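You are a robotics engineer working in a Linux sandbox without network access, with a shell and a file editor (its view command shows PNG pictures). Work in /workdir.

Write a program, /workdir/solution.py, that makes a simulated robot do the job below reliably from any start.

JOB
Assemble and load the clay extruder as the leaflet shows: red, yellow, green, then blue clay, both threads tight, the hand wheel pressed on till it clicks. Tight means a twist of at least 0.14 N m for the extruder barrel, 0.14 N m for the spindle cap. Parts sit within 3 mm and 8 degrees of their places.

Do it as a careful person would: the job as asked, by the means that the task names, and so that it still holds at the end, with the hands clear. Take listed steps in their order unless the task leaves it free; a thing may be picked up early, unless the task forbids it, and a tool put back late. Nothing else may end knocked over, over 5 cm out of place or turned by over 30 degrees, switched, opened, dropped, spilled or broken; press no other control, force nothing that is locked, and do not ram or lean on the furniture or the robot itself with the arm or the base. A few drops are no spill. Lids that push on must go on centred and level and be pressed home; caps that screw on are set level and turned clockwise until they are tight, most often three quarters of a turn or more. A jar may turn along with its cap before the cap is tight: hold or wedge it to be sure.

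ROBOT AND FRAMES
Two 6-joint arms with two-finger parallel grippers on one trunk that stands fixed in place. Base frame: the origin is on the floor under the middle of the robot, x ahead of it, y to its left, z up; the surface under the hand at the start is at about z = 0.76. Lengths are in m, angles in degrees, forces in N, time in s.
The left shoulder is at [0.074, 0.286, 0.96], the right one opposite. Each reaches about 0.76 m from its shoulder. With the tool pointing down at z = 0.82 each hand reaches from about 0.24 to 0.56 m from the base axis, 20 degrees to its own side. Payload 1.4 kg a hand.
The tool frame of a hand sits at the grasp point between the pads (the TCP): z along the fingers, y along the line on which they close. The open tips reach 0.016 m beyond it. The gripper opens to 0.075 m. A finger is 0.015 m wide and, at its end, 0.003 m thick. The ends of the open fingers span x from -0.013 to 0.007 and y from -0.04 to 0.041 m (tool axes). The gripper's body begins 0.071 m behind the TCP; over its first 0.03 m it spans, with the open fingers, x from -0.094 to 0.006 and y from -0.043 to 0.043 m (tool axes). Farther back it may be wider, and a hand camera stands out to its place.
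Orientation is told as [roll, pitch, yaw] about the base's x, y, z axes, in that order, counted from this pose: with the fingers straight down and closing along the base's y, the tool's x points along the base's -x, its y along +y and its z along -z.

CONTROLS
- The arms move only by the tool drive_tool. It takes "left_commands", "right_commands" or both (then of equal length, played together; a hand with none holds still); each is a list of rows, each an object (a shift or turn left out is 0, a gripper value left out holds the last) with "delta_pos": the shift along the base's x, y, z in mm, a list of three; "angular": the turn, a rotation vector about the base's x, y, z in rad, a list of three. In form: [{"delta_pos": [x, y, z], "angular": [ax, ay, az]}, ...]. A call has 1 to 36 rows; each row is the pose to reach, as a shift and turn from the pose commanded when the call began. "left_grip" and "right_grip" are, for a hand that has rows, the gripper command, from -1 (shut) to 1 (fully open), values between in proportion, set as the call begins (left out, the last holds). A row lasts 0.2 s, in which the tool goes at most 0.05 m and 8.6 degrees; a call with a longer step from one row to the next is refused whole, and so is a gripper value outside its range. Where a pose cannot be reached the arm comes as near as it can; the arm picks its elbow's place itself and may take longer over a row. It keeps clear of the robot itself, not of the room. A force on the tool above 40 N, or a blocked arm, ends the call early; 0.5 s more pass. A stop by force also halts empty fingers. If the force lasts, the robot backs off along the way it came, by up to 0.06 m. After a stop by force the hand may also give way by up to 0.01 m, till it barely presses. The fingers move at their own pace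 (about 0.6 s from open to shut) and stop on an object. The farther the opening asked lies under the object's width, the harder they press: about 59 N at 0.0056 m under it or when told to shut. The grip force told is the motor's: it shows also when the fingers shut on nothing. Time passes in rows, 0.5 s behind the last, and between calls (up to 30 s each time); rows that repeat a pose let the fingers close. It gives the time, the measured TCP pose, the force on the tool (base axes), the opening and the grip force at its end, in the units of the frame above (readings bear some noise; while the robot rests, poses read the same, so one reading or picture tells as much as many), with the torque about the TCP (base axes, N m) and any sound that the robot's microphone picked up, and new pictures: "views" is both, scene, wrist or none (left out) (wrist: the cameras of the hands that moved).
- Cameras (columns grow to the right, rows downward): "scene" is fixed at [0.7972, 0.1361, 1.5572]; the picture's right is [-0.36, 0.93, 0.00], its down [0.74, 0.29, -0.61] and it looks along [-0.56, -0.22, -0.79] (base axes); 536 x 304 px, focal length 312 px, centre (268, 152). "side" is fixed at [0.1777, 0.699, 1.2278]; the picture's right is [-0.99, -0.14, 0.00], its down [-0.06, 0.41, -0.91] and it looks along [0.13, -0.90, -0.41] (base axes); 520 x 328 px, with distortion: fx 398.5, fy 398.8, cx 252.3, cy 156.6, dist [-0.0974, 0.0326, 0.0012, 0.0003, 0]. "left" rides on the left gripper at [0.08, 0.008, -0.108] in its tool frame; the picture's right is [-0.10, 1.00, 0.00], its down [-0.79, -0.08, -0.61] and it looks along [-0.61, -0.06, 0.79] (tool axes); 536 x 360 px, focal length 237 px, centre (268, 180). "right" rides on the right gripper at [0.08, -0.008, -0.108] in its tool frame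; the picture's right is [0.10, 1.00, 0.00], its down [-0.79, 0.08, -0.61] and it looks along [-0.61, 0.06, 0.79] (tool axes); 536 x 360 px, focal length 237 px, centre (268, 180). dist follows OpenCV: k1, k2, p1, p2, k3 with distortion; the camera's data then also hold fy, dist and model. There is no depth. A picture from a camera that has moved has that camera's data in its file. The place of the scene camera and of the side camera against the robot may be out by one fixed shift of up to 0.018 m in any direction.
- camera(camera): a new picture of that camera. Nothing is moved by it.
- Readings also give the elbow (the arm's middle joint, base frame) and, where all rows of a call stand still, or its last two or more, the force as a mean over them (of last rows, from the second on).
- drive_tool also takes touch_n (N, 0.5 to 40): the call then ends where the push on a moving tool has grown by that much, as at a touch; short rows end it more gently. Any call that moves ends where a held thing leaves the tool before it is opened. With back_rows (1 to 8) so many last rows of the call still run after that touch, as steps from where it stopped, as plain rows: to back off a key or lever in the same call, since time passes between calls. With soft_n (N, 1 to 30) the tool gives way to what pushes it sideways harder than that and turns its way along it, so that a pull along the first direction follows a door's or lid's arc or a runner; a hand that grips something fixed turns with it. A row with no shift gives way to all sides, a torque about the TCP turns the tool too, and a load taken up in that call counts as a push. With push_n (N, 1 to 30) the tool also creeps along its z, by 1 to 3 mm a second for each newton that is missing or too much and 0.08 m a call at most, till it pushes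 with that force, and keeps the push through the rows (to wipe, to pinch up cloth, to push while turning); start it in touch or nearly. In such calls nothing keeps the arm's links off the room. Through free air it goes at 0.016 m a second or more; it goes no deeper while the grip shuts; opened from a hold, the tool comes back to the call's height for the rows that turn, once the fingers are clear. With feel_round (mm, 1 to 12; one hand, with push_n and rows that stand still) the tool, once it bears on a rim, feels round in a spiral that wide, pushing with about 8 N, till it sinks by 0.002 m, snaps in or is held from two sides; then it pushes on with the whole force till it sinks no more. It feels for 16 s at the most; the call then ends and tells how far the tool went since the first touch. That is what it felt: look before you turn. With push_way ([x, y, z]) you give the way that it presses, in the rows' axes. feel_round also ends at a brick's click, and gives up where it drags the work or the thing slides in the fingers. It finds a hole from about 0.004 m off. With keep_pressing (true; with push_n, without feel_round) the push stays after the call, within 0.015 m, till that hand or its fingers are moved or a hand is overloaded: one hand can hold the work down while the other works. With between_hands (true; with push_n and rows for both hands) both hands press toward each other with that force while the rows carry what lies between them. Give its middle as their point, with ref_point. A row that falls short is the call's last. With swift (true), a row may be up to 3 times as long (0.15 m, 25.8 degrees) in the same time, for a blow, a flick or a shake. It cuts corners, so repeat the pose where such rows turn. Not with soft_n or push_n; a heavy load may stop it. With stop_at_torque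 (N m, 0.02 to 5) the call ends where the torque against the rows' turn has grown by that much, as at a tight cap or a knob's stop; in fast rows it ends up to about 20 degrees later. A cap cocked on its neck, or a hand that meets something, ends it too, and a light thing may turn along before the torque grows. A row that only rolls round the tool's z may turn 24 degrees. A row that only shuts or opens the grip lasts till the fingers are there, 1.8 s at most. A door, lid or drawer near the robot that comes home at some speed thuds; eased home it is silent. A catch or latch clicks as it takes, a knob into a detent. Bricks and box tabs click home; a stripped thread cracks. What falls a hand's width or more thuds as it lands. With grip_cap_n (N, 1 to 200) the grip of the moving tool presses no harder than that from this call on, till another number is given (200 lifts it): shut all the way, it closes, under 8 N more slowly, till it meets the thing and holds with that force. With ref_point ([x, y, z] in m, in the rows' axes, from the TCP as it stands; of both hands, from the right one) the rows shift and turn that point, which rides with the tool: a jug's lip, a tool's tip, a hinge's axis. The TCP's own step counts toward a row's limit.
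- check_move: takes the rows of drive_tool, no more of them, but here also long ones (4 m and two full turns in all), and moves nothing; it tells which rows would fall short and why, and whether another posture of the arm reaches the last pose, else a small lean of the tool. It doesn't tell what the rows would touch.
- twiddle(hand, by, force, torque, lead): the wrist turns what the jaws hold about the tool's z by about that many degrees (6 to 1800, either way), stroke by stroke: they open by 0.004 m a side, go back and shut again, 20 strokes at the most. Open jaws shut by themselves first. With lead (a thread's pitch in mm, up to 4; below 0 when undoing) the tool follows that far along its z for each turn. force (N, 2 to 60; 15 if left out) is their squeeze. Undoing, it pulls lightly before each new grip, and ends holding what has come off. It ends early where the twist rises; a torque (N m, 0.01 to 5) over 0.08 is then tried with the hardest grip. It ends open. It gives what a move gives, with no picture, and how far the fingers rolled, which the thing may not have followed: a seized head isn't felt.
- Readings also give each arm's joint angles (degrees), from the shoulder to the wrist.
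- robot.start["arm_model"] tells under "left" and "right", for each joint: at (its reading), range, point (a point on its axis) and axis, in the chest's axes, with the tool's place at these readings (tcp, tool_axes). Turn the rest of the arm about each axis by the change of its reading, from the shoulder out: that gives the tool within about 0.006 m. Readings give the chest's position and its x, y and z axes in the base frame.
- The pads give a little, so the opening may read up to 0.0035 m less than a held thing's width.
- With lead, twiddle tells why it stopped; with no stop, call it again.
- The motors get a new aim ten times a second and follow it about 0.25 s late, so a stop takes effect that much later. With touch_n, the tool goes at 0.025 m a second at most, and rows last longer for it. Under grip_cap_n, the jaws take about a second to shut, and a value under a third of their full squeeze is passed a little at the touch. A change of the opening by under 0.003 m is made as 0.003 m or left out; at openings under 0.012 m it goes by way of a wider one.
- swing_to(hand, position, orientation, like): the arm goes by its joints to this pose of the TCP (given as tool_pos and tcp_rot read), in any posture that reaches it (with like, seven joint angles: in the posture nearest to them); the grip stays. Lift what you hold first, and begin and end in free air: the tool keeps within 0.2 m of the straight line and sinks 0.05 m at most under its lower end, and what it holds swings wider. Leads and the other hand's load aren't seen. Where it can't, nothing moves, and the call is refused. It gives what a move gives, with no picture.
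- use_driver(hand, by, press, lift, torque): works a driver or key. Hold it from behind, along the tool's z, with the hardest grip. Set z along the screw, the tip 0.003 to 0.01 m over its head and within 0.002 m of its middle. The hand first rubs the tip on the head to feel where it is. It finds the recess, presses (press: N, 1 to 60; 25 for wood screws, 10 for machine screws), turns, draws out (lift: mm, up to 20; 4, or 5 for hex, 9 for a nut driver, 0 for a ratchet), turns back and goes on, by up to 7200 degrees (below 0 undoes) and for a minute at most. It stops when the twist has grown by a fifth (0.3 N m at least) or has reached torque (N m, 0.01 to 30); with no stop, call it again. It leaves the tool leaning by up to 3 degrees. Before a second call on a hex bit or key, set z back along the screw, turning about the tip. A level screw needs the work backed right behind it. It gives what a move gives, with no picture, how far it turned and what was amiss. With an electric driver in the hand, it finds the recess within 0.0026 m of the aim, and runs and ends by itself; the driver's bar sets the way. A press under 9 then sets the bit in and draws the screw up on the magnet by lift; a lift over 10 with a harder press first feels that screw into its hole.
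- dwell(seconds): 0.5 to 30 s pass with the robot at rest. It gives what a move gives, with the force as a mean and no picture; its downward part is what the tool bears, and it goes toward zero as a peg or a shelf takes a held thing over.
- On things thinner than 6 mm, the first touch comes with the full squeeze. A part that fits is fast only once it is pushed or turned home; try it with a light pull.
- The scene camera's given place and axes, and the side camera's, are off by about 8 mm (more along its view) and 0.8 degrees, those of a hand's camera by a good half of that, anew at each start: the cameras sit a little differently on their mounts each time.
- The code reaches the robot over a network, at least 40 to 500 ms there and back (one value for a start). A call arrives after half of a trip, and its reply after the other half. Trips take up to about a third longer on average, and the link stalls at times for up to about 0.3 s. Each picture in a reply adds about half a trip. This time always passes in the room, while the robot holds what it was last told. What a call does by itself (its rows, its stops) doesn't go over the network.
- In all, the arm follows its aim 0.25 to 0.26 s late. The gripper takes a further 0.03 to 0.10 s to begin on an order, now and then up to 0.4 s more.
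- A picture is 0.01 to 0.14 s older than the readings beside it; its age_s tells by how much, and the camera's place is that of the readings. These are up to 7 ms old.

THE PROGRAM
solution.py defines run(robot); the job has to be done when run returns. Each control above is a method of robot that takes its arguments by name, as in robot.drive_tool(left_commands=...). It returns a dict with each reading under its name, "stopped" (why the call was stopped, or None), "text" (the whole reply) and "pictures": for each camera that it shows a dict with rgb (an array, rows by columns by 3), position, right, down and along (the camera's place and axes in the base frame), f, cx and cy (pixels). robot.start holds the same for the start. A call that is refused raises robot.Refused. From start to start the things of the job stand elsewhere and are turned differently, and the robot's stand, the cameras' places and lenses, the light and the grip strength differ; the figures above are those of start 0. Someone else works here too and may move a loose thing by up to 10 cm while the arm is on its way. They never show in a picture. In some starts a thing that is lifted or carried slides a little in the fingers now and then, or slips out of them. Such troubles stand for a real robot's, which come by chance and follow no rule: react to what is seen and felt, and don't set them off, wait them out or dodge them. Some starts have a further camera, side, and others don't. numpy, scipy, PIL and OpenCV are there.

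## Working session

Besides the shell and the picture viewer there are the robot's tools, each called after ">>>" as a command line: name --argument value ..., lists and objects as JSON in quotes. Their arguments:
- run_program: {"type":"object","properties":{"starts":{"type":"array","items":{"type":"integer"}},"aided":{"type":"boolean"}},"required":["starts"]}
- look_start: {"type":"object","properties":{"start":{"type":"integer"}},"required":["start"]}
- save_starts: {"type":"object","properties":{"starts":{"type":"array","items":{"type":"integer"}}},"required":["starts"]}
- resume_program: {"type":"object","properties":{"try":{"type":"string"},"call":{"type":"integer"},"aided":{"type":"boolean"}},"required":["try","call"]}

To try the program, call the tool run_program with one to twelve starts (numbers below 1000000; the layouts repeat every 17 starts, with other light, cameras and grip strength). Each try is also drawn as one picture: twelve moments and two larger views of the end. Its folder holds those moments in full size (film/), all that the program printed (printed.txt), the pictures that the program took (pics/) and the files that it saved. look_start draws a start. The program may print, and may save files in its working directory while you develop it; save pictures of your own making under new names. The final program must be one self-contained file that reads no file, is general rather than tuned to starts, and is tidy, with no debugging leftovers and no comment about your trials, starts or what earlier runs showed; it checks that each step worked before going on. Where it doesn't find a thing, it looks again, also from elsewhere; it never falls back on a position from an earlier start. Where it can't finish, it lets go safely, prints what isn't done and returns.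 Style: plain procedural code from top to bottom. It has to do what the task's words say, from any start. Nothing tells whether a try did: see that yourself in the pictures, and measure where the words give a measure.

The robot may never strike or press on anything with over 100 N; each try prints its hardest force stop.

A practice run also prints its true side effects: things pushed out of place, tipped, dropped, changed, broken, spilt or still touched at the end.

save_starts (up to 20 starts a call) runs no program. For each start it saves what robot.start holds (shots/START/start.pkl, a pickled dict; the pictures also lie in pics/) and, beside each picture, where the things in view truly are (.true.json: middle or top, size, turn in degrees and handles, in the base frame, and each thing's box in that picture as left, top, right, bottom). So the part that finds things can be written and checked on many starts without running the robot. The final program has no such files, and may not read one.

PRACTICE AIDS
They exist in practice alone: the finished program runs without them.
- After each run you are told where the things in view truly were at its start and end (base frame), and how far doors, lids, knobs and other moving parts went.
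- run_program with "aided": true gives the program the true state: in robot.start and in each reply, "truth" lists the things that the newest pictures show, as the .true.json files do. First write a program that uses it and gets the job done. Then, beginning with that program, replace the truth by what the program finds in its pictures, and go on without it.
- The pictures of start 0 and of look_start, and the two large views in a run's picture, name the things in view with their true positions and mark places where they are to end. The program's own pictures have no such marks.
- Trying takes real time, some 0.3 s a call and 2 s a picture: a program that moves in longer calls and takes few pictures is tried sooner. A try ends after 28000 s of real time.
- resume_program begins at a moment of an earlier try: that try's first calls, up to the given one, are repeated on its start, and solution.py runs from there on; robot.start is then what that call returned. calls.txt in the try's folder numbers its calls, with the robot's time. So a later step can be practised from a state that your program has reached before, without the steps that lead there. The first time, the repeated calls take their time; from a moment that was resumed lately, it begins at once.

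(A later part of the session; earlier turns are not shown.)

```bash
cd /workdir && cat src/f_hold.py
```

```text
# ---------------------------------------------------------------- choosing a grip

COLOURS = ("red", "yellow", "green", "blue")
PLUG_PAD, DEEP_PAD = np.array([0.75, 0, 10]) * MM, np.array([-1, 0, 4]) * MM
TIP_CORNERS = np.array([(x, y, 15.3) for x in (-4.5, 6) for y in (-1, 1)]) * MM
FINGER_RIM = np.vstack([np.linspace(TIP_CORNERS, TIP_CORNERS * [0, 1, 0] + np.outer([-30, -30, 6, 6], EX) * MM - EZ * 0.013, 12)]).reshape(-1, 3)


def new_parts(job):
    """The parts in the leaflet's order. In mm: the width in the fingers, the length to leave bare below the fingertips,
    the least height of the pads, the depth in the seat unforced and at home. Then the squeeze in N, its tilts at rest,
    and the least merit of a true find."""
    kinds = [("die", DIE, (22, 4.2, 5.5, 5, 5.5), 25, (0, 90), 0.2), ("barrel", BARREL, (28, 58, 58, 7.3, 13.3), 40, (95,), 0.12),
             *[(colour, PELLET, (19, 7.5, 9, 8, 88.6 - 18 * i), 6, (0, 90), 0.28) for i, colour in enumerate(COLOURS)],
             ("piston", PISTON, (20, 5.5, 7, 8, 16.6), 20, (0, 90), 0.115), ("cap", CAP, (40, -6, 9, 6, 12), 45, (107, 0), 0.14),
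             ("wheel", WHEEL, (44, 8, 18, 8, 10), 55, (0, 59, 90), 0.15)]
    job.parts = []
    for name, shape, lengths, squeeze, tilts, least_merit in kinds:
        part = new_thing(job, name, shape, pose())
        part.width, part.bare, part.waist, part.entry, part.home = np.array(lengths) * MM
        part.squeeze, part.rest_tilts, part.least_merit = squeeze, np.array(tilts) * DEG, least_merit
        part.plug, part.screws = among(shape, (DIE, PELLET, PISTON)), name in ("barrel", "cap")
        part.pad, part.turned = DEEP_PAD if part.screws else PLUG_PAD, 0.0
        job.parts.append(part)
        setattr(job, name, part)


def grip_in_part(part, rolls, leans):
    """Tool poses in the part's frame whose fingertips leave its lower end bare."""
    rotations = tool_rotation(rolls, leans)
    height = np.maximum(part.bare + ((TIP_CORNERS - part.pad) @ -rotations[..., 2, :, None]).max(-2), part.waist)
    return pose((height - part.shape.half) * EZ - rotations @ part.pad, rotations)


def seat_of(job, part):
    """The pose of the mouth, boss or tip that the part's lower end goes onto, as far as it is known by now."""
    boss = world_pose(job.stand) @ pose(EZ * BOSS_TOP)
    barrel = world_pose(job.barrel) if job.barrel.state == "fitted" else boss @ pose(EZ * (BARREL.half - job.barrel.home))
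    mouth = barrel @ pose(EZ * BARREL.half)
    cap = world_pose(job.cap) if job.cap.state == "fitted" else mouth @ pose(EZ * (CAP.half - job.cap.home))
    return {"die": boss, "barrel": boss, "wheel": cap @ pose(EZ * CAP.half)}.get(part.name, mouth)


def postures_over(job, arm, part, grip, bottom, headings):
    """Joints that hold the part upright over this point at each heading, and how good each posture is."""
    turns = turn(np.multiply.outer(headings - bearing(grip[:3, 2] - grip[:3, 0]), EZ))
    q, room = joints_for(arm, pose(bottom + EZ * part.shape.half, turns) @ grip)
    return q, np.where(room > 3 * DEG, np.minimum(room / (20 * DEG), 1) - 0.25 * abs(q[:, 4]) - 0.1 * abs(q[:, 5]), -9)


def seat_merit(job, arm, part, grip):
    """The best heading at which this grip can bring the part to its seat, and how good that is (below 0: it cannot)."""
    seat = seat_of(job, part)[:3, 3]
    headings = bearing(seat - arm.base) + np.arange(-50, 51, 10) * DEG
    q, merit = postures_over(job, arm, part, grip, seat + EZ * 0.025, headings)
    if part.screws:
        merit = np.minimum(merit, postures_over(job, arm, part, grip, seat, headings - 45 * DEG)[1] + 0.3)
    q = postures_over(job, arm, part, grip, seat - EZ * 0.01, headings)[0]
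    fitted = [job.stand] + [other for other in job.parts if other.state == "fitted"]
    gap = clearance(job, arm, q, hand_balls(part.width + 0.02), fitted, [other_arm(job, arm), part])
    merit = np.where(gap > 0.008, merit - 20 * np.maximum(0.02 - gap, 0), -9)
    return headings[merit.argmax()], merit.max()


def seat_merits(job, part):
    """For each arm and each lean of the tool against the part's axis, how well it serves at the seat."""
    return {(arm.name, lean): seat_merit(job, arm, part, grip_in_part(part, 0.0, lean * DEG))[1] - abs(lean - 25) / 100
            for arm in job.arms for lean in range(0, 100, 5)}


def wide_enough(part):
    return min(part.width + 0.022, OPEN)


def tool_merits(job, arm, part, tools):
    """How good each tool pose is for taking the part from the bench or leaving it there (-9: not at all)."""
    merits = np.full(len(tools), -9.0)
    likely = np.flatnonzero((abs(tools[:, 2, 1]) < 0.2) & (tools[:, 2, 2] < -0.5) & (tools[:, 2, 0] < 0.6))
    likely = likely[slack(ideal_joints(arm, tools[likely])) > -4 * DEG] if len(likely) else likely
    if len(likely):
        q, room = joints_for(arm, tools[likely])
        room = np.minimum(room, joints_for(arm, shifted(tools[likely], EZ * 0.05))[1])
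        gap = clearance(job, arm, q, hand_balls(wide_enough(part)), [job.board], [part, other_arm(job, arm)])
        tips = (FINGER_RIM + np.sign(FINGER_RIM) * EY * wide_enough(part) / 2) @ tools[likely, :3, :3].transpose(0, 2, 1)
        over_floor = height_over_floor(job, tips + tools[likely, None, :3, 3]).min(1)
        merit = (np.minimum(room / (20 * DEG), 1) + 50 * np.minimum(gap, 0.02) - 3 * abs(tools[likely, 2, 1])
                 - abs(q) @ [0.25, 0, 0, 0, 0.2, 0.1] + 150 * np.minimum(over_floor - 3 * MM, 0))
        merits[likely] = np.where((room > 3 * DEG) & (gap > 0.004) & (over_floor > 1.5 * MM), merit, -9)
    return merits


def possible_grips(job, part):
    """For each arm and lean, the best grip that it can take on the part where it lies."""
    grips = []
    rolls, leans = np.meshgrid(np.arange(0, 360, 5), np.arange(-175, 180, 5))
    in_part = grip_in_part(part, rolls.ravel() * DEG, leans.ravel() * DEG)
    for flip in (np.eye(4), pose(rotation=np.diag([1.0, -1, -1])))[:1 + part.plug]:
        for arm in job.arms:
            merits = tool_merits(job, arm, part, world_pose(part) @ flip @ in_part).reshape(rolls.shape)
            grips += [Bag(arm=arm, flip=flip, lean=lean, merit=row.max(), in_part=options[row.argmax()])
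                      for lean, row, options in zip(leans[:, 0], merits, in_part.reshape(*rolls.shape, 4, 4)) if row.max() > -3]
    return grips


def rest_pose(shape, floor, yaw, tilt):
    """Poses of a shape that rests on these points of the floor, its axis tilted toward the heading yaw."""
    height = (np.vstack(shape.outlines)[:, :2] @ [np.sin(tilt), -np.cos(tilt)]).max()
    return pose(floor + height * EZ, turn(np.multiply.outer(yaw, EZ)) @ turn(tilt * EY))


def places_at_tilt(job, part, tilt):
    """Free places on the board for the part at this tilt, and how well it could go on from each to its seat."""
    spots = apply(job.board.pose, [(x, y, 0) for x in (-0.1, -0.06, -0.02, 0.02, 0.06) for y in np.arange(-0.24, 0.25, 0.04)])
    poses = rest_pose(part.shape, spots[:, None], np.arange(0, 360, 15) * DEG, tilt)
    centres = poses[..., None, :3, 3] + part.shape.balls[:, 2:3] * poses[..., None, :3, 2]
    room = np.min([distance_to_thing(thing, centres) - part.shape.balls[:, 3] for thing in present(job, [part])], 0).min(-1)
    merits = np.full(room.shape, -2.0)
    free = room > 0.015
    for (hand, lean), at_seat in part.seat_merits.items():
        if at_seat > -3 and lean % 10 == 0:
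            tools = poses[free] @ grip_in_part(part, 0.0, lean * DEG)
            merits[free] = np.maximum(merits[free], at_seat + tool_merits(job, job.arms[HANDS.index(hand)], part, tools))
    if tilt == 0:
        merits[:] = merits.max(1, keepdims=True)
    elif part.plug:
        merits = np.maximum(merits, np.roll(merits, 12, 1))
    merits = (merits + np.roll(merits, 1, 1) + np.roll(merits, -1, 1)) / 3 + 20 * np.minimum(room, 0.05)
    return poses[free], merits[free]


def resting_places(job, part):
    poses, merits = zip(*[places_at_tilt(job, part, tilt) for tilt in part.rest_tilts])
    return np.concatenate(poses), np.concatenate(merits)


def squared_up(grip):
    """The same grip on a round part, told with the fingers closing along the part's y and pointing to its +x."""
    angle = bearing(grip[:3, 1]) - np.pi / 2
    return pose(rotation=turn(-EZ * (angle + np.pi * (grip[:3, 2] @ heading(angle) < 0)))) @ grip


def best_rest(job, arm, part, grip, places):
    """The best of the resting places that this grip reaches, as (tool pose, merit)."""
    tools = places[0] @ squared_up(grip)
    merits = tool_merits(job, arm, part, tools) + 1.5 * places[1] - 2 * norm(tools[:, :3, 3] - place_of(part))
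    return tools[merits.argmax()], merits.max()


def choose_grip(job, part):
    """A grip that takes the part straight to its seat if there is one, else one that can lay it down better."""
    part.seat_merits = seat_merits(job, part)
    grips = possible_grips(job, part)
    if not grips:
        raise Trouble("neither hand can get at the %s" % part.name)
    merits = [grip.merit + part.seat_merits.get((grip.arm.name, grip.lean), -9) for grip in grips]
    if max(merits) < 0.3:
        places = resting_places(job, part)
        merits = [max(direct + 3.5, grip.merit + best_rest(job, grip.arm, part, grip.in_part, places)[1] - 3)
                  for grip, direct in zip(grips, merits)]
    return grips[int(np.argmax(merits))]


# ---------------------------------------------------------------- taking hold

def tool_for(part, grip):
    return world_pose(part) @ grip.flip @ grip.in_part


def nudge_onto(job, arm, miss, tolerance):
    """Pulse the fine joints until miss() gives a (point, shift, way) whose shift is small enough."""
    for _ in range(7):
        point, shift, way = miss()
        if norm(shift[:2]) < tolerance:
            return True
        nudge(job, arm, point, level(shift), way)
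    return False


def pick(job, part, grip):
    """Come down round the part, close on it and lift it."""
    arm = grip.arm

    def miss():
        pad = apply(tool_pose(arm), part.pad)
        return pad, apply(tool_for(part, grip), part.pad) - pad, EZ

    travel(job, arm, joints_for(arm, shifted(tool_for(part, grip), EZ * 0.055))[0], wide_enough(part))
    if not shows(look(job, arm, [part]), part):
        raise Trouble("the %s is not where it was" % part.name)
    for attempt in range(6):
        slide(job, arm, shifted(tool_for(part, grip), EZ * 0.0), 0.012)
        if attempt == 0:
            look(job, arm, [part])
        if norm(miss()[1][:2]) < 7 * MM:
            nudge_onto(job, arm, miss, 1.5 * MM)
        shift = miss()[1]
        if norm(shift[:2]) < 2.5 * MM and abs(shift[2]) < (0.35 * part.bare if part.plug else 4 * MM):
            break
        slide(job, arm, shifted(tool_for(part, grip), EZ * 0.025), 0.015)
    note("pick", part.name, attempt, shift / MM)
    if norm(shift) > 5 * MM:
        raise Trouble("the fingers would not come round the %s" % part.name)
    close_on(job, arm, part, part.squeeze)
    take_in_hand(job, arm, part, grip.flip)
    slide(job, arm, shifted(tool_pose(arm), EZ * 0.06), 0.02)


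def close_on(job, arm, part, squeeze):
    """Shut the fingers till they rest, and check that it is on the part."""
    for rows in (6, 3, 3, 3):
        if set_grip(job, arm, 0, squeeze, rows)[arm.name + "_grasp_force"] > 0.5 * min(squeeze, 20) or arm.opening < 0.01:
            break
    note("closed", part.name, arm.opening / MM, job.reading[arm.name + "_grasp_force"], rows)
    if not -4.5 * MM < arm.opening - part.width < 2.5 * MM:
        raise Trouble("the fingers closed to %.0f mm, not on the %s" % (arm.opening / MM, part.name))


def take_in_hand(job, arm, part, flip):
    """The closing fingers centre the part between them and turn it parallel to them."""
    tool = tool_pose(arm)
    held = inverse(tool) @ world_pose(part) @ flip
    held = pose(held[:3, 3] * [1, 0, 1], turn(least_turn(held[:3, 2], held[:3, 2] * [1, 0, 1])) @ held[:3, :3])
    put(job, part, "held", arm, tool @ held, np.array([1.5, 0.3, 1.5]) * MM, np.array([0.7, 3, 0.7]) * DEG, tool[:3, :3])
    arm.held = part


def set_down(job, arm, part):
    """Lay the held part on a free place of the board from which it can be taken better."""
    tool, merit = best_rest(job, arm, part, inverse(part.pose), resting_places(job, part))
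    if merit < -5:
        raise Trouble("there is no place to lay the %s down" % part.name)
    travel(job, arm, joints_for(arm, shifted(tool, EZ * 0.05))[0])
    slide(job, arm, shifted(tool, EZ * 0.008), 0.015)
    slide(job, arm, shifted(tool, EZ * -0.002), 0.005, free=False)
    let_go(job, arm)
    slide(job, arm, shifted(tool_pose(arm), EZ * 0.06), 0.02)


def let_go(job, arm):
    part, arm.held = arm.held, None
    put(job, part, "loose", job.board, world_pose(part), 4 * MM, 5 * DEG)
    set_grip(job, arm, wide_enough(part), rows=3)


def fetch(job, part):
    """Get the part into a hand that can take it to its seat, laying it down on the way if need be."""
    for _ in range(4):
        if part.state != "held":
            locate(job, part)
            grip = choose_grip(job, part)
            note("grip", part.name, grip.arm.name, grip.lean, grip.merit, part.seat_merits.get((grip.arm.name, grip.lean), -9))
            pick(job, part, grip)
        if seat_merit(job, part.parent, part, inverse(part.pose))[1] > -3:
            return
        set_down(job, part.parent, part)
    raise Trouble("no grip on the %s reaches its seat" % part.name)


# ---------------------------------------------------------------- bringing a part to its seat


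def lower_end(part):
    return apply(world_pose(part), -EZ * part.shape.half)


def landing(job, arm, part, height):
    """The joints and the part's pose if the shoulder alone lowered the part's end to this height."""
    q = arm.q
    for _ in range(3):
        end = apply(tool_pose(arm, q) @ part.pose, -EZ * part.shape.half)
        q = q + SHOULDER * (height - end[2]) / jacobian(arm, end, q)[2, 1]
    return q, tool_pose(arm, q) @ part.pose


def lower_to(job, arm, part, height, speed=0.006, **options):
    return follow(job, arm, joint_line(arm.q, landing(job, arm, part, height)[0]), speed, **options)


def measure_load(job, arm, part):
    """See with both hands' cameras how the part sits in the fingers, where it may have slid."""
    tool = tool_pose(arm)
    doubt(job, part, np.array([1.5, 0.4, 1.5]) * MM, np.array([0.3, 3, 0.3]) * DEG, tool[:3, :3], apply(tool, part.pad))
    views = [look(job, one, [part]) for one in (other_arm(job, arm), arm)]
    if not any(shows(view, part) for view in views):
        raise Trouble("the %s does not show in the fingers" % part.name)
    if not any(shows_stand(job, view) for view in views):
        raise Trouble("the stand is not where it was")


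def align(job, arm, part, anew, tolerance=0.7 * MM):
    """Bring the held part just over its seat, such that a dip of the shoulder sets it in."""
    def miss():
        seat = seat_of(job, part)[:3, 3]
        end, way = apply(landing(job, arm, part, seat[2])[1], -EZ * part.shape.half), jacobian(arm, lower_end(part))[:3, 1]
        return lower_end(part), seat - end, way

    def approach():
        seat, grip = seat_of(job, part)[:3, 3], inverse(part.pose)
        facing_at_seat, merit = seat_merit(job, arm, part, grip)
        if merit < -3:
            raise Trouble("the %s cannot reach its seat as it is held" % part.name)
        q = postures_over(job, arm, part, grip, seat, np.array([facing_at_seat]))[0][0]
        return q - SHOULDER * 0.035 / norm(level(seat - arm.base))

    if norm(lower_end(part) - seat_of(job, part)[:3, 3]) > 0.025:
        travel(job, arm, approach())
    watch_from_side(job, arm, seat_of(job, part)[:3, 3], anew)
    for _ in range(12):
        measure_load(job, arm, part)
        seat = seat_of(job, part)[:3, 3]
        gap, off = lower_end(part)[2] - seat[2], norm(miss()[1])
        tilt = angle_between(landing(job, arm, part, seat[2])[1][:3, 2], EZ)
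        note("align", part.name, gap / MM, miss()[1] / MM, tilt / DEG)
        if gap < 0.014 and off < tolerance and tilt < 3 * DEG:
            return
        if gap < 0.004:
            lower_to(job, arm, part, seat[2] + 0.012, 0.012, free=False)
        if off > 7 * MM or tilt > 3 * DEG:
            goal = approach()
            follow(job, arm, joint_line(arm.q, goal + np.array([0, -3, 2, -3, 0, 0]) * DEG), 0.02)
            follow(job, arm, joint_line(arm.q, goal), 0.012)
        elif gap >= 0.014:
            lower_to(job, arm, part, seat[2] + 0.009, 0.012)
        if norm(miss()[1]) < 7 * MM:
            nudge_onto(job, arm, miss, 0.6 * tolerance)
    raise Trouble("the %s would not line up with its seat" % part.name)


def note(*words):
    print(*[np.round(w, 2) if not isinstance(w, (str, bool)) else w for w in words])
```

```bash
cd /workdir && cat src/g_fit.py src/h_job.py
```

```text
# ---------------------------------------------------------------- pushing and turning home

def depth_in_seat(job, part):
    return seat_of(job, part)[2, 3] - lower_end(part)[2]


def entry_depth(arm, part):
    """How deep the held part goes in unforced before its thread, its seat or the fingertips stop it."""
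    bare = apply(tool_pose(arm), TIP_CORNERS)[:, 2].min() - lower_end(part)[2]
    return min(part.entry, bare - 0.3 * MM) if part.plug else part.entry


def stir(job, arm, part, force, radius):
    """Bear down lightly and circle, so that the part finds its way in."""
    angles = np.arange(16) * np.pi / 4
    shifts = radius * np.minimum(0.25 + angles / (2 * np.pi), 1) * np.array([np.cos(angles), np.sin(angles)])
    motion = jacobian(arm, lower_end(part)) * np.array([1, 1, 1, 0.03, 0.03, 0.03])[:, None]
    steps = (np.linalg.pinv(np.vstack([motion, np.diag([0.1, 0.3, 0.15, 0.02, 0.02, 0.05])]))[:, :2] @ shifts).T
    leads = np.tanh(np.diff(steps, axis=0, prepend=0) / (0.08 * DEG)) * arm.drag * (1 - SHOULDER)
    rest = arm.q + arm.sag + SHOULDER * arm.drag + bearing_down(arm, arm.q, part.pad, force)
    drive(job, arm, [rest, *(rest + steps + leads), rest, rest])


def relax(job, arm):
    drive(job, arm, [arm.q + arm.sag])


def set_in(job, arm, part):
    """Line the held part up and lower it into its seat; where it catches on the rim, stir, then lift it and begin again."""
    for attempt in range(4):
        align(job, arm, part, attempt > 0)
        depth = entry_depth(arm, part)
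        lower_to(job, arm, part, seat_of(job, part)[2, 3] - depth - 0.5 * MM, free=False)
        for force, radius in ((1, 1.5), (2, 2.5), (3.5, 3)):
            note("set", part.name, depth_in_seat(job, part) / MM, depth / MM)
            if depth_in_seat(job, part) < depth - 1.5 * MM:
                stir(job, arm, part, force, radius * MM)
        relax(job, arm)
        measure_load(job, arm, part)
        note("set in", part.name, depth_in_seat(job, part) / MM, (seat_of(job, part)[:3, 3] - lower_end(part)) / MM)
        if depth_in_seat(job, part) > 0.65 * depth and norm((seat_of(job, part)[:3, 3] - lower_end(part))[:2]) < 2.5 * MM:
            return
        lower_to(job, arm, part, seat_of(job, part)[2, 3] + 0.012, free=False)
    raise Trouble("the %s would not go into its seat" % part.name)


def seat_part(job, part, depth, doubt_in_depth=MM):
    """From now on the part belongs to the stand."""
    matrix = seat_of(job, part) @ pose(EZ * (part.shape.half - depth))
    put(job, part, "fitted", job.stand, matrix, [0.2 * MM, 0.2 * MM, doubt_in_depth], 0.2 * DEG)


def leave_in_place(job, arm, part):
    arm.held = None
    seat_part(job, part, part.entry if part.screws else depth_in_seat(job, part))
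    set_grip(job, arm, wide_enough(part) if part.plug else OPEN, rows=2)
    back_off(job, arm, hand_balls([0, OPEN / 2, OPEN]))


def clay_at(job, view, name, points):
    """How much these points in the barrel look like this clay through the glass, and which of them can be seen."""
    back, pixels = inverse(world_pose(job.barrel)), project(view, points)
    seen = in_frame(view, pixels) & (free_share(BARREL.solids, apply(back, view.camera[:3, 3]), apply(back, points), 0) == 1)
    return seen * sampled(hue_map(view, name, 0.22), 1, np.float32(pixels[None]))[0], seen


def depth_by_colour(job, views, part):
    """How deep the clay shows in the barrel, and how much of it has its colour there."""
    mouth, depths = seat_of(job, part)[:3, 3], np.arange(-22, part.home / MM + 4) * MM
    lines = [clay_at(job, view, part.name, mouth + 9 * MM * heading(angle) - np.outer(depths, EZ))
             for view in views for angle in bearing(view.camera[:3, 3] - mouth) + np.array([-30, 0, 30]) * DEG]
    colour, count = (np.convolve(row, np.ones(17), "valid") for row in np.sum(lines, 0))
    best = np.argmax(colour - 0.4 * count + 300 * depths[16:])
    return depths[16 + best] + MM, 2 * colour[best] / (count[best] + 5)


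def depth_by_outline(job, views, part):
    """How deep the piston shows in the barrel, and how well; at home it covers the blue clay."""
    depths = np.arange(-3 * MM, part.home + 2 * MM, 0.5 * MM)
    hearts, table = apply(seat_of(job, part), np.outer(part.shape.half - depths, EZ)), ready(views, part)
    merits = np.mean([likeness(view, view.camera, table, 1, hearts, np.tile(EZ, (len(hearts), 1))) for view in views], 0)
    clay = ring_of_points(apply(seat_of(job, part), -EZ * part.home), 4 * MM)
    bare = max(clay_at(job, view, "blue", clay)[0].mean() for view in views)
    return depths[merits.argmax()], merits.max() / 0.2 - bare * (depths[merits.argmax()] > 8 * MM)


def depth_seen(job, part):
    """How deep the part sits on its seat as both hands see it, or None if it does not show there."""
    inside = part.plug and part is not job.die
    seat_part(job, part, depth_in_seat(job, part) if part.state == "fitted" else part.entry, 2 * MM)
    views = []
    for arm in job.arms:
        face_seat(job, arm, part)
        views.append(keep_view(job, look(job, arm, [] if inside else [part])))
        views[-1].bench = views[-1].free
    if not any(shows_stand(job, view) for view in views):
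        raise Trouble("the stand is not where it was")
    if inside:
        depth, share = (depth_by_outline if part is job.piston else depth_by_colour)(job, views, part)
        seat_part(job, part, depth)
    else:
        depth, share = depth_in_seat(job, part), np.mean([view.support[part.name] for view in views])
    note("depth", part.name, depth / MM, part.home / MM, share)
    return depth if share > SEEN else None


def face_seat(job, arm, part):
    """Bring the camera to see the part on or in its seat."""
    top = apply(seat_of(job, part), EZ * (2 * part.shape.half - part.home))
    heart = apply(seat_of(job, part), EZ * (part.shape.half + part.shape.heart - part.home))
    rise = 0.6 if part.name in ("die", "piston") else 0.25
    point = top if part.name in ("die", "piston") else heart

    def merit(eyes):
        return -5 * norm(eyes - point) - 3 * abs(unit(eyes - point)[:, 2] - rise)

    points = np.vstack([point, ring_of_points(point, 0.015), ring_of_points(place_of(job.stand) + EZ * BRIDGE_TOP, 0.035)])
    go_and_face(job, arm, points, 0.13, 0.25, merit, job.parts + [job.stand])


def press(job, arm, point, forces):
    """Bear down at this point of the hand, harder and harder, till something clicks."""
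    for force in forces:
        if not job.clicked:
            aims = [arm.q + arm.sag + bearing_down(arm, arm.q, point, share * force) for share in (0.85, 1, 1, 1)]
            drive(job, arm, aims, may_stop=True)
            note("press", force, job.reading[arm.name + "_force"], job.clicked)
    relax(job, arm)


def press_with_fingertips(job, part, forces):
    """Set the shut fingertips on top of a part that sits too high, and bear down on it."""
    top, tip = apply(world_pose(part), EZ * part.shape.half), np.array([3, 0, 15.3]) * MM
    options = []
    for arm in job.arms:
        yaws, leans = np.meshgrid(bearing(top - arm.base) + np.array([-20, 0, 20]) * DEG, np.arange(0, 61, 10) * DEG)
        rotations = tool_rotation(yaws.ravel(), leans.ravel())
        q, room = joints_for(arm, pose(top - rotations @ tip, rotations))
        options += [(min(r, 15 * DEG) - 0.1 * lean, arm, one) for r, lean, one in zip(room, leans.ravel(), q)]
    _, arm, q = max(options, key=lambda option: option[0])
    reach = norm(level(top - arm.base))
    travel(job, arm, q - SHOULDER * 0.04 / reach, 0)
    look(job, arm)
    follow(job, arm, joint_line(arm.q, q - SHOULDER * 0.008 / reach), 0.01)

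    def miss():
        way = jacobian(arm, top)[:3, 1]
        shift = apply(world_pose(part), EZ * part.shape.half) - apply(tool_pose(arm), tip)
        return top, shift - way * shift[2] / way[2], way

    look(job, arm)
    nudge_onto(job, arm, miss, MM)
    sink = apply(tool_pose(arm), tip)[2] - top[2] + min(part.home - depth_in_seat(job, part), 0.01)
    follow(job, arm, joint_line(arm.q, arm.q + SHOULDER * sink / reach), 0.005, free=False)
    press(job, arm, tip, forces)
    back_off(job, arm, hand_balls([0, OPEN / 2, OPEN]))


# ---------------------------------------------------------------- screwing

THREAD, PITCH = 1080 * DEG, 2 * MM
PATH_STEP = 3 * DEG


def turning_range(job, arm, part, grip):
    """Joint angles for the longest clockwise stroke that the arm can make with this grip on the seated part."""
    headings = bearing(place_of(part) - arm.base) + np.arange(25, -26, -1) * PATH_STEP
    q, merit = postures_over(job, arm, part, grip, lower_end(part), headings)
    gaps = clearance(job, arm, q, hand_balls(OPEN), present(job), [part, other_arm(job, arm)])
    fine = (slack(q) > 8 * DEG) & (merit > -3) & (gaps > 0.012) & (abs(q[:, 4]) < 70 * DEG)
    run = max(np.split(np.arange(len(q)), np.flatnonzero(~fine)), key=len)
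    return q[run[fine[run]]]


def stroke(job, arm, part, path, speed, force):
    """Turn the gripped part along the path, bearing down on it. Tells the twist at the end."""
    rows = paced(arm, np.vstack([arm.q, path[1:]]), speed)
    push = np.array([bearing_down(arm, q, part.pad, force) for q in rows])
    aims = rows[1:] + arm.sag + last_directions(rows) * arm.drag + push[1:]
    before = tool_pose(arm)
    reading = drive(job, arm, [rows[0] + arm.sag + push[0], *aims, aims[-1]])
    angle = -twist_between(before, tool_pose(arm))[5]
    part.pose = shifted(part.pose, -EZ * np.clip(THREAD - part.turned, 0, max(angle, 0)) / (2 * np.pi) * PITCH)
    part.turned += angle
    note("stroke", part.turned / DEG, angle / DEG, reading[arm.name + "_ft_torque"][2], reading[arm.name + "_force"], arm.opening / MM)
    return reading[arm.name + "_ft_torque"][2]


def reach_round(job, part):
    """Bring the open hand that has the longest stroke round the seated part."""
    options = [(arm, grip_in_part(part, 0.0, lean * DEG), lean) for arm in job.arms for lean in range(40, 91, 10)]
    arm, grip, _ = max(options, key=lambda one: len(turning_range(job, one[0], part, one[1])) - abs(one[2] - 45) / 10)
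    path = turning_range(job, arm, part, grip)
    note("turning", arm.name, _, len(path))
    if len(path) < 8:
        raise Trouble("neither hand can turn the %s" % part.name)
    park(job, other_arm(job, arm))
    tool = tool_pose(arm, path[len(path) // 2])
    travel(job, arm, joints_for(arm, shifted(tool, -tool[:3, 2] * 0.075))[0], OPEN)
    if not shows(look(job, arm), part):
        raise Trouble("the %s does not show on its seat" % part.name)
    path = turning_range(job, arm, part, grip)
    slide(job, arm, tool_pose(arm, path[len(path) // 2]), 0.015)
    return arm, grip


def is_tight(part, twists):
    """The joints' friction shows as a twist too, so only what rises well above the lightest twist counts."""
    rises = np.array(twists) - np.clip(min(twists, default=0), 0, 0.2)
    return (rises[-6:] > 0.35).sum() >= (2 if part.turned > THREAD else 5) or (rises[-10:] > 0.17).sum() >= 8


def screw_on(job, part):
    """Turn the seated part down its thread in long strokes, and then in short steps till it is tight."""
    arm, grip = reach_round(job, part)
    twists = []
    while not is_tight(part, twists):
        if part.turned > 1.7 * THREAD:
            part.turned = 0.9 * THREAD
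            raise Trouble("the %s does not get tight" % part.name)
        path = turning_range(job, arm, part, grip)
        follow(job, arm, path[:norm(path - arm.q).argmin() + 1][::-1], 0.045)
        close_on(job, arm, part, 35)
        for _ in range(len(path) // 2):
            rest, loose = path[norm(path - arm.q).argmin():], int((THREAD - 55 * DEG - part.turned) / PATH_STEP)
            if len(rest) < 4 or is_tight(part, twists):
                break
            if loose > 3:
                stroke(job, arm, part, rest[:loose + 1], 0.043, 3)
            else:
                twists.append(stroke(job, arm, part, rest[:4], 0.014, 8))
        relax(job, arm)
        set_grip(job, arm, OPEN)
    back_off(job, arm, hand_balls([0, OPEN / 2, OPEN]))
    doubt(job, job.stand, [1.5 * MM, 1.5 * MM, 0], [0, 0, 2 * DEG])
# ---------------------------------------------------------------- the job

PRESSES = (12, 17, 22, 28, 34, 40)


def mount(job, part):
    """Carry on with this part from whatever state it is in till it is home."""
    if part.state != "fitted":
        fetch(job, part)
        arm, part.turned, job.clicked = part.parent, 0.0, False
        set_in(job, arm, part)
        if part is job.wheel:
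            press(job, arm, part.pad, PRESSES)
        leave_in_place(job, arm, part)
    if part.screws:
        screw_on(job, part)
    for _ in range(3):
        depth = depth_seen(job, part)
        if depth is None:
            raise Trouble("the %s does not show in its place" % part.name)
        if depth > part.home - (6 if part.shape is PELLET else 2.5) * MM and (job.clicked or part is not job.wheel):
            return seat_part(job, part, part.home, 0.4 * MM)
        if part.screws:
            part.turned = THREAD - (part.home - depth - MM) / PITCH * 2 * np.pi
            break
        press_with_fingertips(job, part, PRESSES if part is job.wheel else (2, 3))
    raise Trouble("the %s is not home" % part.name)


def free_hands(job):
    """After trouble: give up a load that is gone, let go of all that is not carried, and lift the hands clear."""
    for arm in job.arms:
        if lost_load(arm):
            arm.held.state, arm.held = "lost", None
        if arm.held is None and job.reading[arm.name + "_grasp_force"] > 2 and arm.opening > 0.008:
            set_grip(job, arm, min(arm.opening + 0.02, OPEN), rows=2)
        back_off(job, arm)


def regroup(job, part, attempt):
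    """Make sure again of the stand and of where the part is."""
    free_hands(job)
    for arm in job.arms:
        if arm.held is None:
            park(job, arm)
    find_stand(job)
    if part.state == "held" and attempt % 2 == 0:
        set_down(job, part.parent, part)
    elif part.state in ("lost", "fitted") and depth_seen(job, part) is None:
        part.state = "lost"


def persist(job, part):
    for attempt in range(10):
        try:
            if attempt:
                regroup(job, part, attempt)
            return mount(job, part)
        except (Trouble, job.robot.Refused) as trouble:
            print("%s: %s" % (part.name, trouble))
    raise Trouble("gave up on the %s" % part.name)


def withdraw(job):
    """Lay down what is still held and take both hands away."""
    for step in [free_hands] + [lambda job, arm=arm: arm.held and set_down(job, arm, arm.held) for arm in job.arms] \
            + [lambda job, arm=arm: park(job, arm) for arm in job.arms]:
        try:
            step(job)
        except (Trouble, job.robot.Refused) as trouble:
            print("withdrawing: %s" % trouble)


def run(robot):
    job = new_job(robot)
    waiting = list(job.parts)
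    try:
        find_board(job)
        find_parts(job)
        while waiting:
            persist(job, waiting[0])
            print("%s is in place" % waiting.pop(0).name)
    except (Trouble, robot.Refused) as trouble:
        print("%s; not done: %s" % (trouble, ", ".join(part.name for part in waiting)))
    withdraw(job)
```

```bash
cd /workdir && cat dev.py sm.py lg.sh t51.py t48.py looks.py ed.py; ls runs | tail -12; python sm.py 039
```

```text
import glob
for f in sorted(glob.glob('/workdir/src/[a-x]_*.py')): exec(compile(open(f).read(),f,'exec'))
import pickle,time,sys
np.set_printoptions(precision=4,suppress=True,linewidth=170)
def draw(im,uv,col,sc=1):
    for u in uv:
        if abs(u).max()<5000: cv2.circle(im,(int((u[0]+.5)*sc),int((u[1]+.5)*sc)),1,col,-1)
def up(view,sc=1): return cv2.resize(view.rgb.astype(np.uint8),None,fx=sc,fy=sc,interpolation=cv2.INTER_CUBIC)
def sheet(ims,cols,name='v/a.png'):
    H=max(i.shape[0] for i in ims);W=max(i.shape[1] for i in ims)
    ims=[np.pad(i,((0,H-i.shape[0]),(0,W-i.shape[1]),(0,0))) for i in ims]
    while len(ims)%cols: ims.append(ims[0]*0)
    cv2.imwrite(name,np.vstack([np.hstack(ims[i:i+cols]) for i in range(0,len(ims),cols)])[:,:,::-1])
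def crop(im,u,r):
    p=np.pad(im,((r,r),(r,r),(0,0)));x=int(np.clip(u[0],0,im.shape[1]));y=int(np.clip(u[1],0,im.shape[0]));return p[y:y+2*r,x:x+2*r].copy()
def blank_job(st):
    job=Bag(random=np.random.default_rng(0),cov=np.zeros((0,0)),things=[]);job.arms=[new_arm(job,st,h) for h in HANDS];return job
def start(S): return pickle.load(open('/workdir/shots/%d/start.pkl'%S,'rb'))
def relink(job):
    for t in job.things:
        t.shape=dict(die=DIE,barrel=BARREL,piston=PISTON,cap=CAP,wheel=WHEEL,stand=STAND,mat=MAT,**{c:PELLET for c in COLOURS}).get(t.name)
def rundir(run): return glob.glob('/workdir/runs/%s_start%s'%(tuple(run.split(':')) if ':' in run else (run,'*')))[0]
def view_of(job,arm,rgb,f):
    c=frames(arm,arm.q,False)[6]@arm.mount
    return new_view(job,arm,dict(rgb=rgb,f=f,cx=268,cy=180,position=c[:3,3],right=c[:3,0],down=c[:3,1],along=c[:3,2]))
def load_look(run,n):
    d,rgb,f,hand,names=pickle.load(open(rundir(run)+'/look_%d.pkl'%n,'rb'));job=Bag(**d);relink(job);arm=job.arms[HANDS.index(hand)]
    return job,arm,view_of(job,arm,rgb,f),[getattr(job,x) for x in names]
def load_ck(run,n):
    job=Bag(**pickle.load(open(rundir(run)+'/ck_%d.pkl'%n,'rb')));relink(job);return job
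def load_log(run): return pickle.load(open(rundir(run)+'/log.pkl','rb'))
def refresh(job):
    j=Bag(cov=np.zeros((0,0)),things=[]);new_parts(j)
    for a,b in zip(job.parts,j.parts):
        for k,v in vars(b).items():
            if k not in('pose','parent','slots','state','turned'): setattr(a,k,v)
import sys,glob,re
for d in sorted(glob.glob('/workdir/runs/%s_start*'%sys.argv[1]),key=lambda d:int(d.split('start')[1])):
    T=open(d+'/debug.txt').read().split('\n');done=[l.split()[0] for l in T if l.endswith('is in place')]
    print('##',d.split('_')[-1],'done',len(done),[l for l in T if l.startswith('== end')],'set-ins',sum(l.startswith('set in') for l in T),'grips',sum(l.startswith('grip') for l in T),'surveys',sum(l.startswith('survey wheel') for l in T))
    for i,l in enumerate(T):
        if l.startswith('!!'): print('  ',re.sub(r"[\[\]',]",'',l[11:])[:200])
        if l.startswith('Traceback'): print('  ',[x.strip() for x in T[i:] if x and not x.startswith('==')][-4:])
        if 'heard' in l and 'TEXT' in l: print('  ',l.strip()[:60],end='')
#!/bin/bash
# lg.sh run start [from-pattern] : compact log
f=runs/$1_start$2/debug.txt
awk -v p="${3:-.}" '$0~p{f=1} f' $f | grep -v "^  look\|^set [a-z]* [0-9-]\|^survey\|^closed\|^stroke.* 1[0-9][0-9]\.[0-9]* 0\.\|^back off\|is in place" | awk '/^align/{n++;last=$0;next} n{print "[" n "x] " last;n=0} {print}' | cut -c1-${W:-170}
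from dev import *
job,arm,view,parts=load_look('037:4',244);refresh(job)
t=time.time();g=choose_grip(job,job.red);print(g.arm.name,g.lean,g.merit,job.red.seat_merits.get((g.arm.name,g.lean)),time.time()-t);tl=tool_for(job.red,g);print(tl[:3,2],tl[:3,3])
P=resting_places(job,job.red);tool,m=best_rest(job,g.arm,job.red,g.in_part,P);print(tool[:3,2],tool[:3,3],m)
for n in (124,125,131,132,141,142,151,152,172,173):
    job,arm,view,parts=load_look('037:4',n);b=(seat_of(job,job.barrel)[:3,3]-lower_end(job.barrel))/MM;v=look(job,arm,parts,view);print(n,v.support,b,(seat_of(job,job.barrel)[:3,3]-lower_end(job.barrel))/MM)
from dev import *
import re
for run in ('037:1','037:10','037:13'):
    T=open(rundir(run)+'/debug.txt').read().split('\n');looks=[]
    for l in T:
        if l.startswith('  look'): looks.append(int(l.split()[1]))
        m=re.match(r'depth (red|yellow|green|blue|piston)',l)
        if m:
            views=[]
            for n in looks[-2:]:
                job,arm,view,parts=load_look(run,n);v=keep_view(job,look(job,arm,parts,view));v.bench=v.free;views.append(v)
            i=[p.name for p in job.parts].index(m[1]);res=[]
            for part in job.parts[i:i+2]+[job.piston]:
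                if part.plug: d,s=(depth_by_outline if part is job.piston else depth_by_colour)(job,views,part);res.append('%s %.1f/%.0f %.2f'%(part.name,d/MM,part.home/MM,s))
            print(run,looks[-1],' | '.join(res))
import sys,cv2,glob,numpy as np
d=glob.glob('runs/%s_*'%sys.argv[1].split(':')[0]) if ':' not in sys.argv[1] else glob.glob('runs/%s_start%s'%tuple(sys.argv[1].split(':')))
sc=float(sys.argv[2]);cols=int(sys.argv[3]);ims=[]
for n in sys.argv[4:]:
    n,*c=n.split(',');im=cv2.imread('%s/look_%s.jpg'%(d[0],n))
    if c: x0,y0,x1,y1=map(int,c);im=im[y0:y1,x0:x1]
    im=cv2.resize(im,None,fx=sc,fy=sc,interpolation=cv2.INTER_AREA if sc<1 else cv2.INTER_CUBIC);cv2.putText(im,n,(4,16),0,.55,(0,255,255),1);ims.append(im)
H=max(i.shape[0] for i in ims);W=max(i.shape[1] for i in ims);ims=[np.pad(i,((0,H-i.shape[0]),(0,W-i.shape[1]),(0,0))) for i in ims]
while len(ims)%cols: ims.append(ims[0]*0)
cv2.imwrite('v/a.png',np.vstack([np.hstack(ims[i:i+cols]) for i in range(0,len(ims),cols)]))
def sub(f,a,b,c=1):
    f='/workdir/src/'+f if '/' not in f else f
    s=open(f).read();assert a in s,(f,a);open(f,'w').write(s.replace(a,b) if c==0 else s.replace(a,b,c))
def between(f,a,b,new):
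    f='/workdir/src/'+f if '/' not in f else f
    s=open(f).read();i=s.index(a);j=s.index(b,i+1) if b else len(s);open(f,'w').write(s[:i]+new+s[j:])
036_start13
037_start1
037_start10
037_start13
037_start4
038_start10
039_start0
039_start2
039_start3
039_start4
039_start5
039_start6
## start0 done 5 ['== end t=662 cpu=80'] set-ins 5 grips 6 surveys 1
   76 t=155 die the right arm was stopped: row 9 (row 9: the arm would meet the other arm; short by 0.002 m and 4.0 degrees) mount depth_seen face_seat go_and_face travel follow drive
   300 t=586 blue neither hand can get at the blue mount fetch choose_grip
   308 t=611 blue neither hand can get at the blue mount fetch choose_grip
   316 t=637 blue neither hand can get at the blue mount fetch choose_grip
   324 t=662 blue neither hand can get at the blue mount fetch choose_grip
## start2 done 9 ['== end t=1167 cpu=118'] set-ins 9 grips 11 surveys 1
   TEXT ['heard: snap', 'stopped in row 7 (right hand): the arm## start3 done 3 ['== end t=2152 cpu=689'] set-ins 4 grips 4 surveys 21
   252 t=478 yellow the yellow does not show in its place mount
   405 t=895 yellow the yellow is nowhere to be seen mount fetch locate
   559 t=1312 yellow the yellow is nowhere to be seen mount fetch locate
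   712 t=1739 yellow the yellow is nowhere to be seen mount fetch locate
   865 t=2152 yellow the yellow is nowhere to be seen mount fetch locate
## start4 done 1 ['== end t=325 cpu=82'] set-ins 2 grips 2 surveys 2
   84 t=177 barrel the barrel slipped out of the fingers mount set_in align travel follow drive
   118 t=270 barrel neither hand can get at the barrel mount fetch choose_grip
   126 t=290 barrel neither hand can get at the barrel mount fetch choose_grip
   133 t=307 barrel neither hand can get at the barrel mount fetch choose_grip
   140 t=325 barrel neither hand can get at the barrel mount fetch choose_grip
## start5 done 0 ['== end t=156 cpu=44'] set-ins 0 grips 0 surveys 1
   28 t=72 die neither hand can get at the die mount fetch choose_grip
   36 t=97 die neither hand can get at the die mount fetch choose_grip
   43 t=116 die neither hand can get at the die mount fetch choose_grip
   50 t=135 die neither hand can get at the die mount fetch choose_grip
   57 t=156 die neither hand can get at the die mount fetch choose_grip
## start6 done 9 ['== end t=1061 cpu=107'] set-ins 9 grips 10 surveys 1
   TEXT ['heard: snap', 'stopped in row 7 (left hand): the arm 
```

```bash
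cd /workdir && ./lg.sh 039 5; echo; ./lg.sh 039 0 "mount blue"; ls runs/039_start5 runs/039_start5/film; cat t41.py t39.py
```

```text
board left [ 0.45 -0.04  0.77] [0.91 0.81]
== checkpoint 24 mount die loose t=43
close blue 0.6 [ 0.05 -0.49  0.02] 179.5
close die 0.4 [-0.5  -0.42  0.04] 0.24
close piston 0.18 [-0.48  0.71  0.02] 179.84
!! TROUBLE 28 t=72 die neither hand can get at the die ['mount', 'fetch', 'choose_grip']
die: neither hand can get at the die
== checkpoint 32 mount die loose t=89
close blue 0.56 [  7.56 -50.35  -0.04] 179.75
close die 0.56 [ 0.46  0.5  -0.04] 179.99
close piston 0.27 [ 0.44 -0.26  0.05] 0.45
!! TROUBLE 36 t=97 die neither hand can get at the die ['mount', 'fetch', 'choose_grip']
die: neither hand can get at the die
== checkpoint 39 mount die loose t=106
close blue 0.61 [-0.23  0.05  0.03] 179.55
close die 0.55 [0.38 0.15 0.05] 179.73
close piston 0.28 [-0.47  0.09 -0.03] 0.26
!! TROUBLE 43 t=116 die neither hand can get at the die ['mount', 'fetch', 'choose_grip']
die: neither hand can get at the die
== checkpoint 46 mount die loose t=126
close blue 0.06 [17.55 -2.45  0.38] 90.32
close die 0.56 [-0.37  0.23  0.04] 0.48
close piston 0.28 [0.25 0.15 0.04] 0.5
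!! TROUBLE 50 t=135 die neither hand can get at the die ['mount', 'fetch', 'choose_grip']
die: neither hand can get at the die
== checkpoint 53 mount die loose t=147
close blue 0.57 [-0.47 -0.22 -0.06] 179.94
close die 0.53 [ 0.11 -0.06 -0.04] 0.28
close piston 0.28 [-0.21  0.44 -0.02] 0.36
!! TROUBLE 57 t=156 die neither hand can get at the die ['mount', 'fetch', 'choose_grip']
== end t=156 cpu=44

== checkpoint 296 mount blue loose t=575
close blue 0.55 [-0.21 -0.06 -2.97] 179.83
!! TROUBLE 300 t=586 blue neither hand can get at the blue ['mount', 'fetch', 'choose_grip']
blue: neither hand can get at the blue
== checkpoint 304 mount blue loose t=602
close blue 0.53 [ 0.43 -0.01  0.04] 0.42
!! TROUBLE 308 t=611 blue neither hand can get at the blue ['mount', 'fetch', 'choose_grip']
blue: neither hand can get at the blue
== checkpoint 312 mount blue loose t=626
close blue 0.54 [-0.33 -0.88  0.01] 0.49
!! TROUBLE 316 t=637 blue neither hand can get at the blue ['mount', 'fetch', 'choose_grip']
blue: neither hand can get at the blue
== checkpoint 320 mount blue loose t=651
close blue 0.53 [-0.18  0.06 -0.03] 0.31
!! TROUBLE 324 t=662 blue neither hand can get at the blue ['mount', 'fetch', 'choose_grip']
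== end t=662 cpu=80
runs/039_start5:
calls.txt
ck_24.pkl
ck_32.pkl
ck_39.pkl
ck_46.pkl
ck_53.pkl
debug.txt
film
film.png
log.pkl
look_11.jpg
look_11.pkl
look_13.jpg
look_13.pkl
look_16.jpg
look_16.pkl
look_18.jpg
look_18.pkl
look_20.jpg
look_20.pkl
look_22.jpg
look_22.pkl
look_24.jpg
look_24.pkl
look_26.jpg
look_26.pkl
look_28.jpg
look_28.pkl
look_32.jpg
look_32.pkl
look_34.jpg
look_34.pkl
look_36.jpg
look_36.pkl
look_39.jpg
look_39.pkl
look_41.jpg
look_41.pkl
look_43.jpg
look_43.pkl
look_46.jpg
look_46.pkl
look_48.jpg
look_48.pkl
look_5.jpg
look_5.pkl
look_50.jpg
look_50.pkl
look_53.jpg
look_53.pkl
look_55.jpg
look_55.pkl
look_57.jpg
look_57.pkl
look_7.jpg
look_7.pkl
look_9.jpg
look_9.pkl
pics
printed.txt
solution.py

runs/039_start5/film:
00_0s.png
01_17s.png
02_23s.png
03_34s.png
04_67s.png
05_72s.png
06_89s.png
07_97s.png
08_111s.png
09_130s.png
10_142s.png
11_157s.png
from dev import *
L=load_log(sys.argv[1]);a,b=int(sys.argv[2]),int(sys.argv[3])
for e in L:
    if a<=e['n']<=b:
        r=e['r'];k=e['args'];h='left' if ('left_commands' in k or k.get('hand')=='left' or k.get('camera')=='left') else 'right'
        rows=k.get(h+'_commands',[])
        print(e['n'],e['call'][:5],h[0],len(rows),np.round(rows[-1]['delta_pos']) if rows else (k.get('position') or ''),'g',k.get(h+'_grip',''),'t',r.get('time_s'),r.get(h+'_tool_pos'),r.get(h+'_joint angles'),r.get(h+'_force'),r.get(h+'_gripper_width'),(r.get('stopped') or '')[:50],r.get('heard',''))
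from t36 import *
for run in SETS[int(sys.argv[1]):17:int(sys.argv[2])]:
    job=prep(run);F=pickle.load(open('/tmp/found_%s.pkl'%run,'rb'));out=[];t=time.time()
    for p in job.parts: put(job,p,'loose',job.board,F[p.name],MM,DEG)
    for p in job.parts:
        try:
            g=choose_grip(job,p);sm=p.seat_merits.get((g.arm.name,g.lean),-9)
            out.append('%s %s%4d %4.1f %4.1f'%(p.name[:3],g.arm.name[0],g.lean,g.merit,sm))
        except Trouble as e: out.append('%s  NONE          '%p.name[:3])
        z=dict(die=.829,barrel=.869,red=.844,yellow=.862,green=.88,blue=.898,piston=.914,cap=.947,wheel=.986)[p.name]
        put(job,p,'fitted',job.stand,pose(level(place_of(job.stand))+EZ*z),MM,DEG)
    print(run.ljust(6),'|'.join(out),'%.0fs'%(time.time()-t),flush=True)
```

View /workdir/runs/039_start5/film.png

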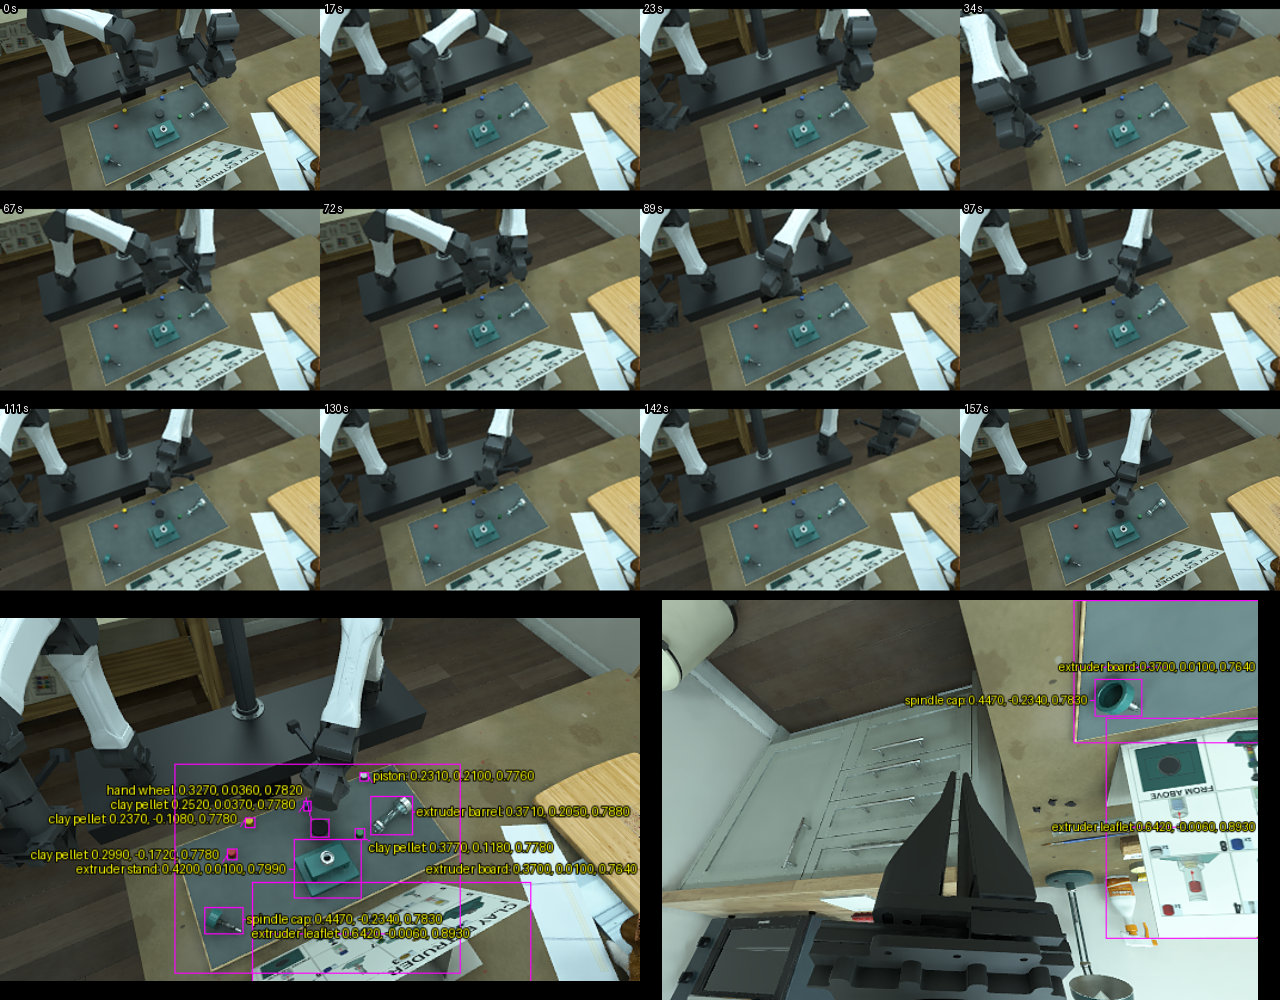

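```bash
cd /workdir && python t41.py 039:5 22 40 | cut -c1-220; python looks.py 039:5 0.5 3 24 26 28 32 34 36
```

```text
22 camer r 0  g  t None None None None None  
23 drive r 7 [-49.  44. -10.] g -0.8933333333333333 t 43.4 [0.2965, -0.0107, 0.9244] [50.2, 23.9, 0.0, 87.2, 60.6, 81.4, -29.2] [-3.5, -3.1, -1.8] 0.0038  
24 camer r 0  g  t None None None None None  
25 drive l 11 [ -68. -210. -157.] g  t 66.7 [0.2247, 0.1857, 0.8386] [15.6, 12.7, 0.0, 131.1, 48.4, 76.3, 38.6] [0.1, 0.2, -0.2] 0.0042  
26 camer l 0  g  t None None None None None  
27 drive l 22 [ 17. -48.  18.] g  t 72.2 [0.2409, 0.1378, 0.8569] [18.5, -6.6, 0.0, 147.3, 28.3, 41.3, -77.0] [-0.4, 0.5, -1.3] 0.0042  
28 camer l 0  g  t None None None None None  
29 drive l 21 [ 52. 257. 139.] g  t 79.9 [0.2928, 0.3925, 0.9954] [-21.8, -4.3, 0.0, 104.3, 69.9, 90.0, 0.6] [0.0, -0.4, 0.1] 0.0042  
30 drive r 18 [  -4. -385.   72.] g  t 84.1 [0.2944, -0.3937, 0.999] [-21.6, -4.3, 0.0, 103.5, 70.2, 90.3, 0.1] [-2.2, 0.4, -0.7] 0.0038  
31 drive l 20 [  17. -352.  -63.] g -0.8933333333333333 t 89.0 [0.31, 0.0427, 0.935] [52.9, 30.9, 0.0, 77.0, 76.9, 94.8, -44.1] [-2.9, 2.5, -1.8] 0.0042  
32 camer l 0  g  t None None None None None  
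33 drive l 12 [-51.  69. -91.] g  t 92.3 [0.258, 0.1133, 0.8405] [42.0, 5.6, 0.0, 131.3, 31.6, 78.5, -39.0] [1.1, 0.2, -0.3] 0.0042  
34 camer l 0  g  t None None None None None  
35 drive l 17 [-17. -37.   6.] g  t 96.8 [0.2419, 0.0761, 0.8482] [43.3, 11.8, 0.0, 122.7, 41.0, 89.7, 57.9] [-1.2, 2.0, -1.0] 0.0042  
36 camer l 0  g  t None None None None None  
37 drive l 13 [ 51. 320. 148.] g  t 102.5 [0.2902, 0.397, 0.9973] [-22.2, -4.6, 0.0, 104.2, 70.2, 91.0, -0.2] [-3.0, 0.3, -1.3] 0.0042  
38 drive l 12 [ 102. -277.  -48.] g -0.8933333333333333 t 105.8 [0.3959, 0.1155, 0.9472] [23.4, 33.2, 0.0, 69.4, 77.0, 86.0, 33.8] [-0.5, -0.4, 0.5] 0.0042  
39 camer l 0  g  t None None None None None  
40 drive l 20 [-151.  -33. -101.] g  t 110.7 [0.2437, 0.086, 0.8444] [46.2, 5.8, 0.0, 130.1, 33.5, 72.2, -57.7] [-0.9, 0.3, -0.5] 0.0042  
```

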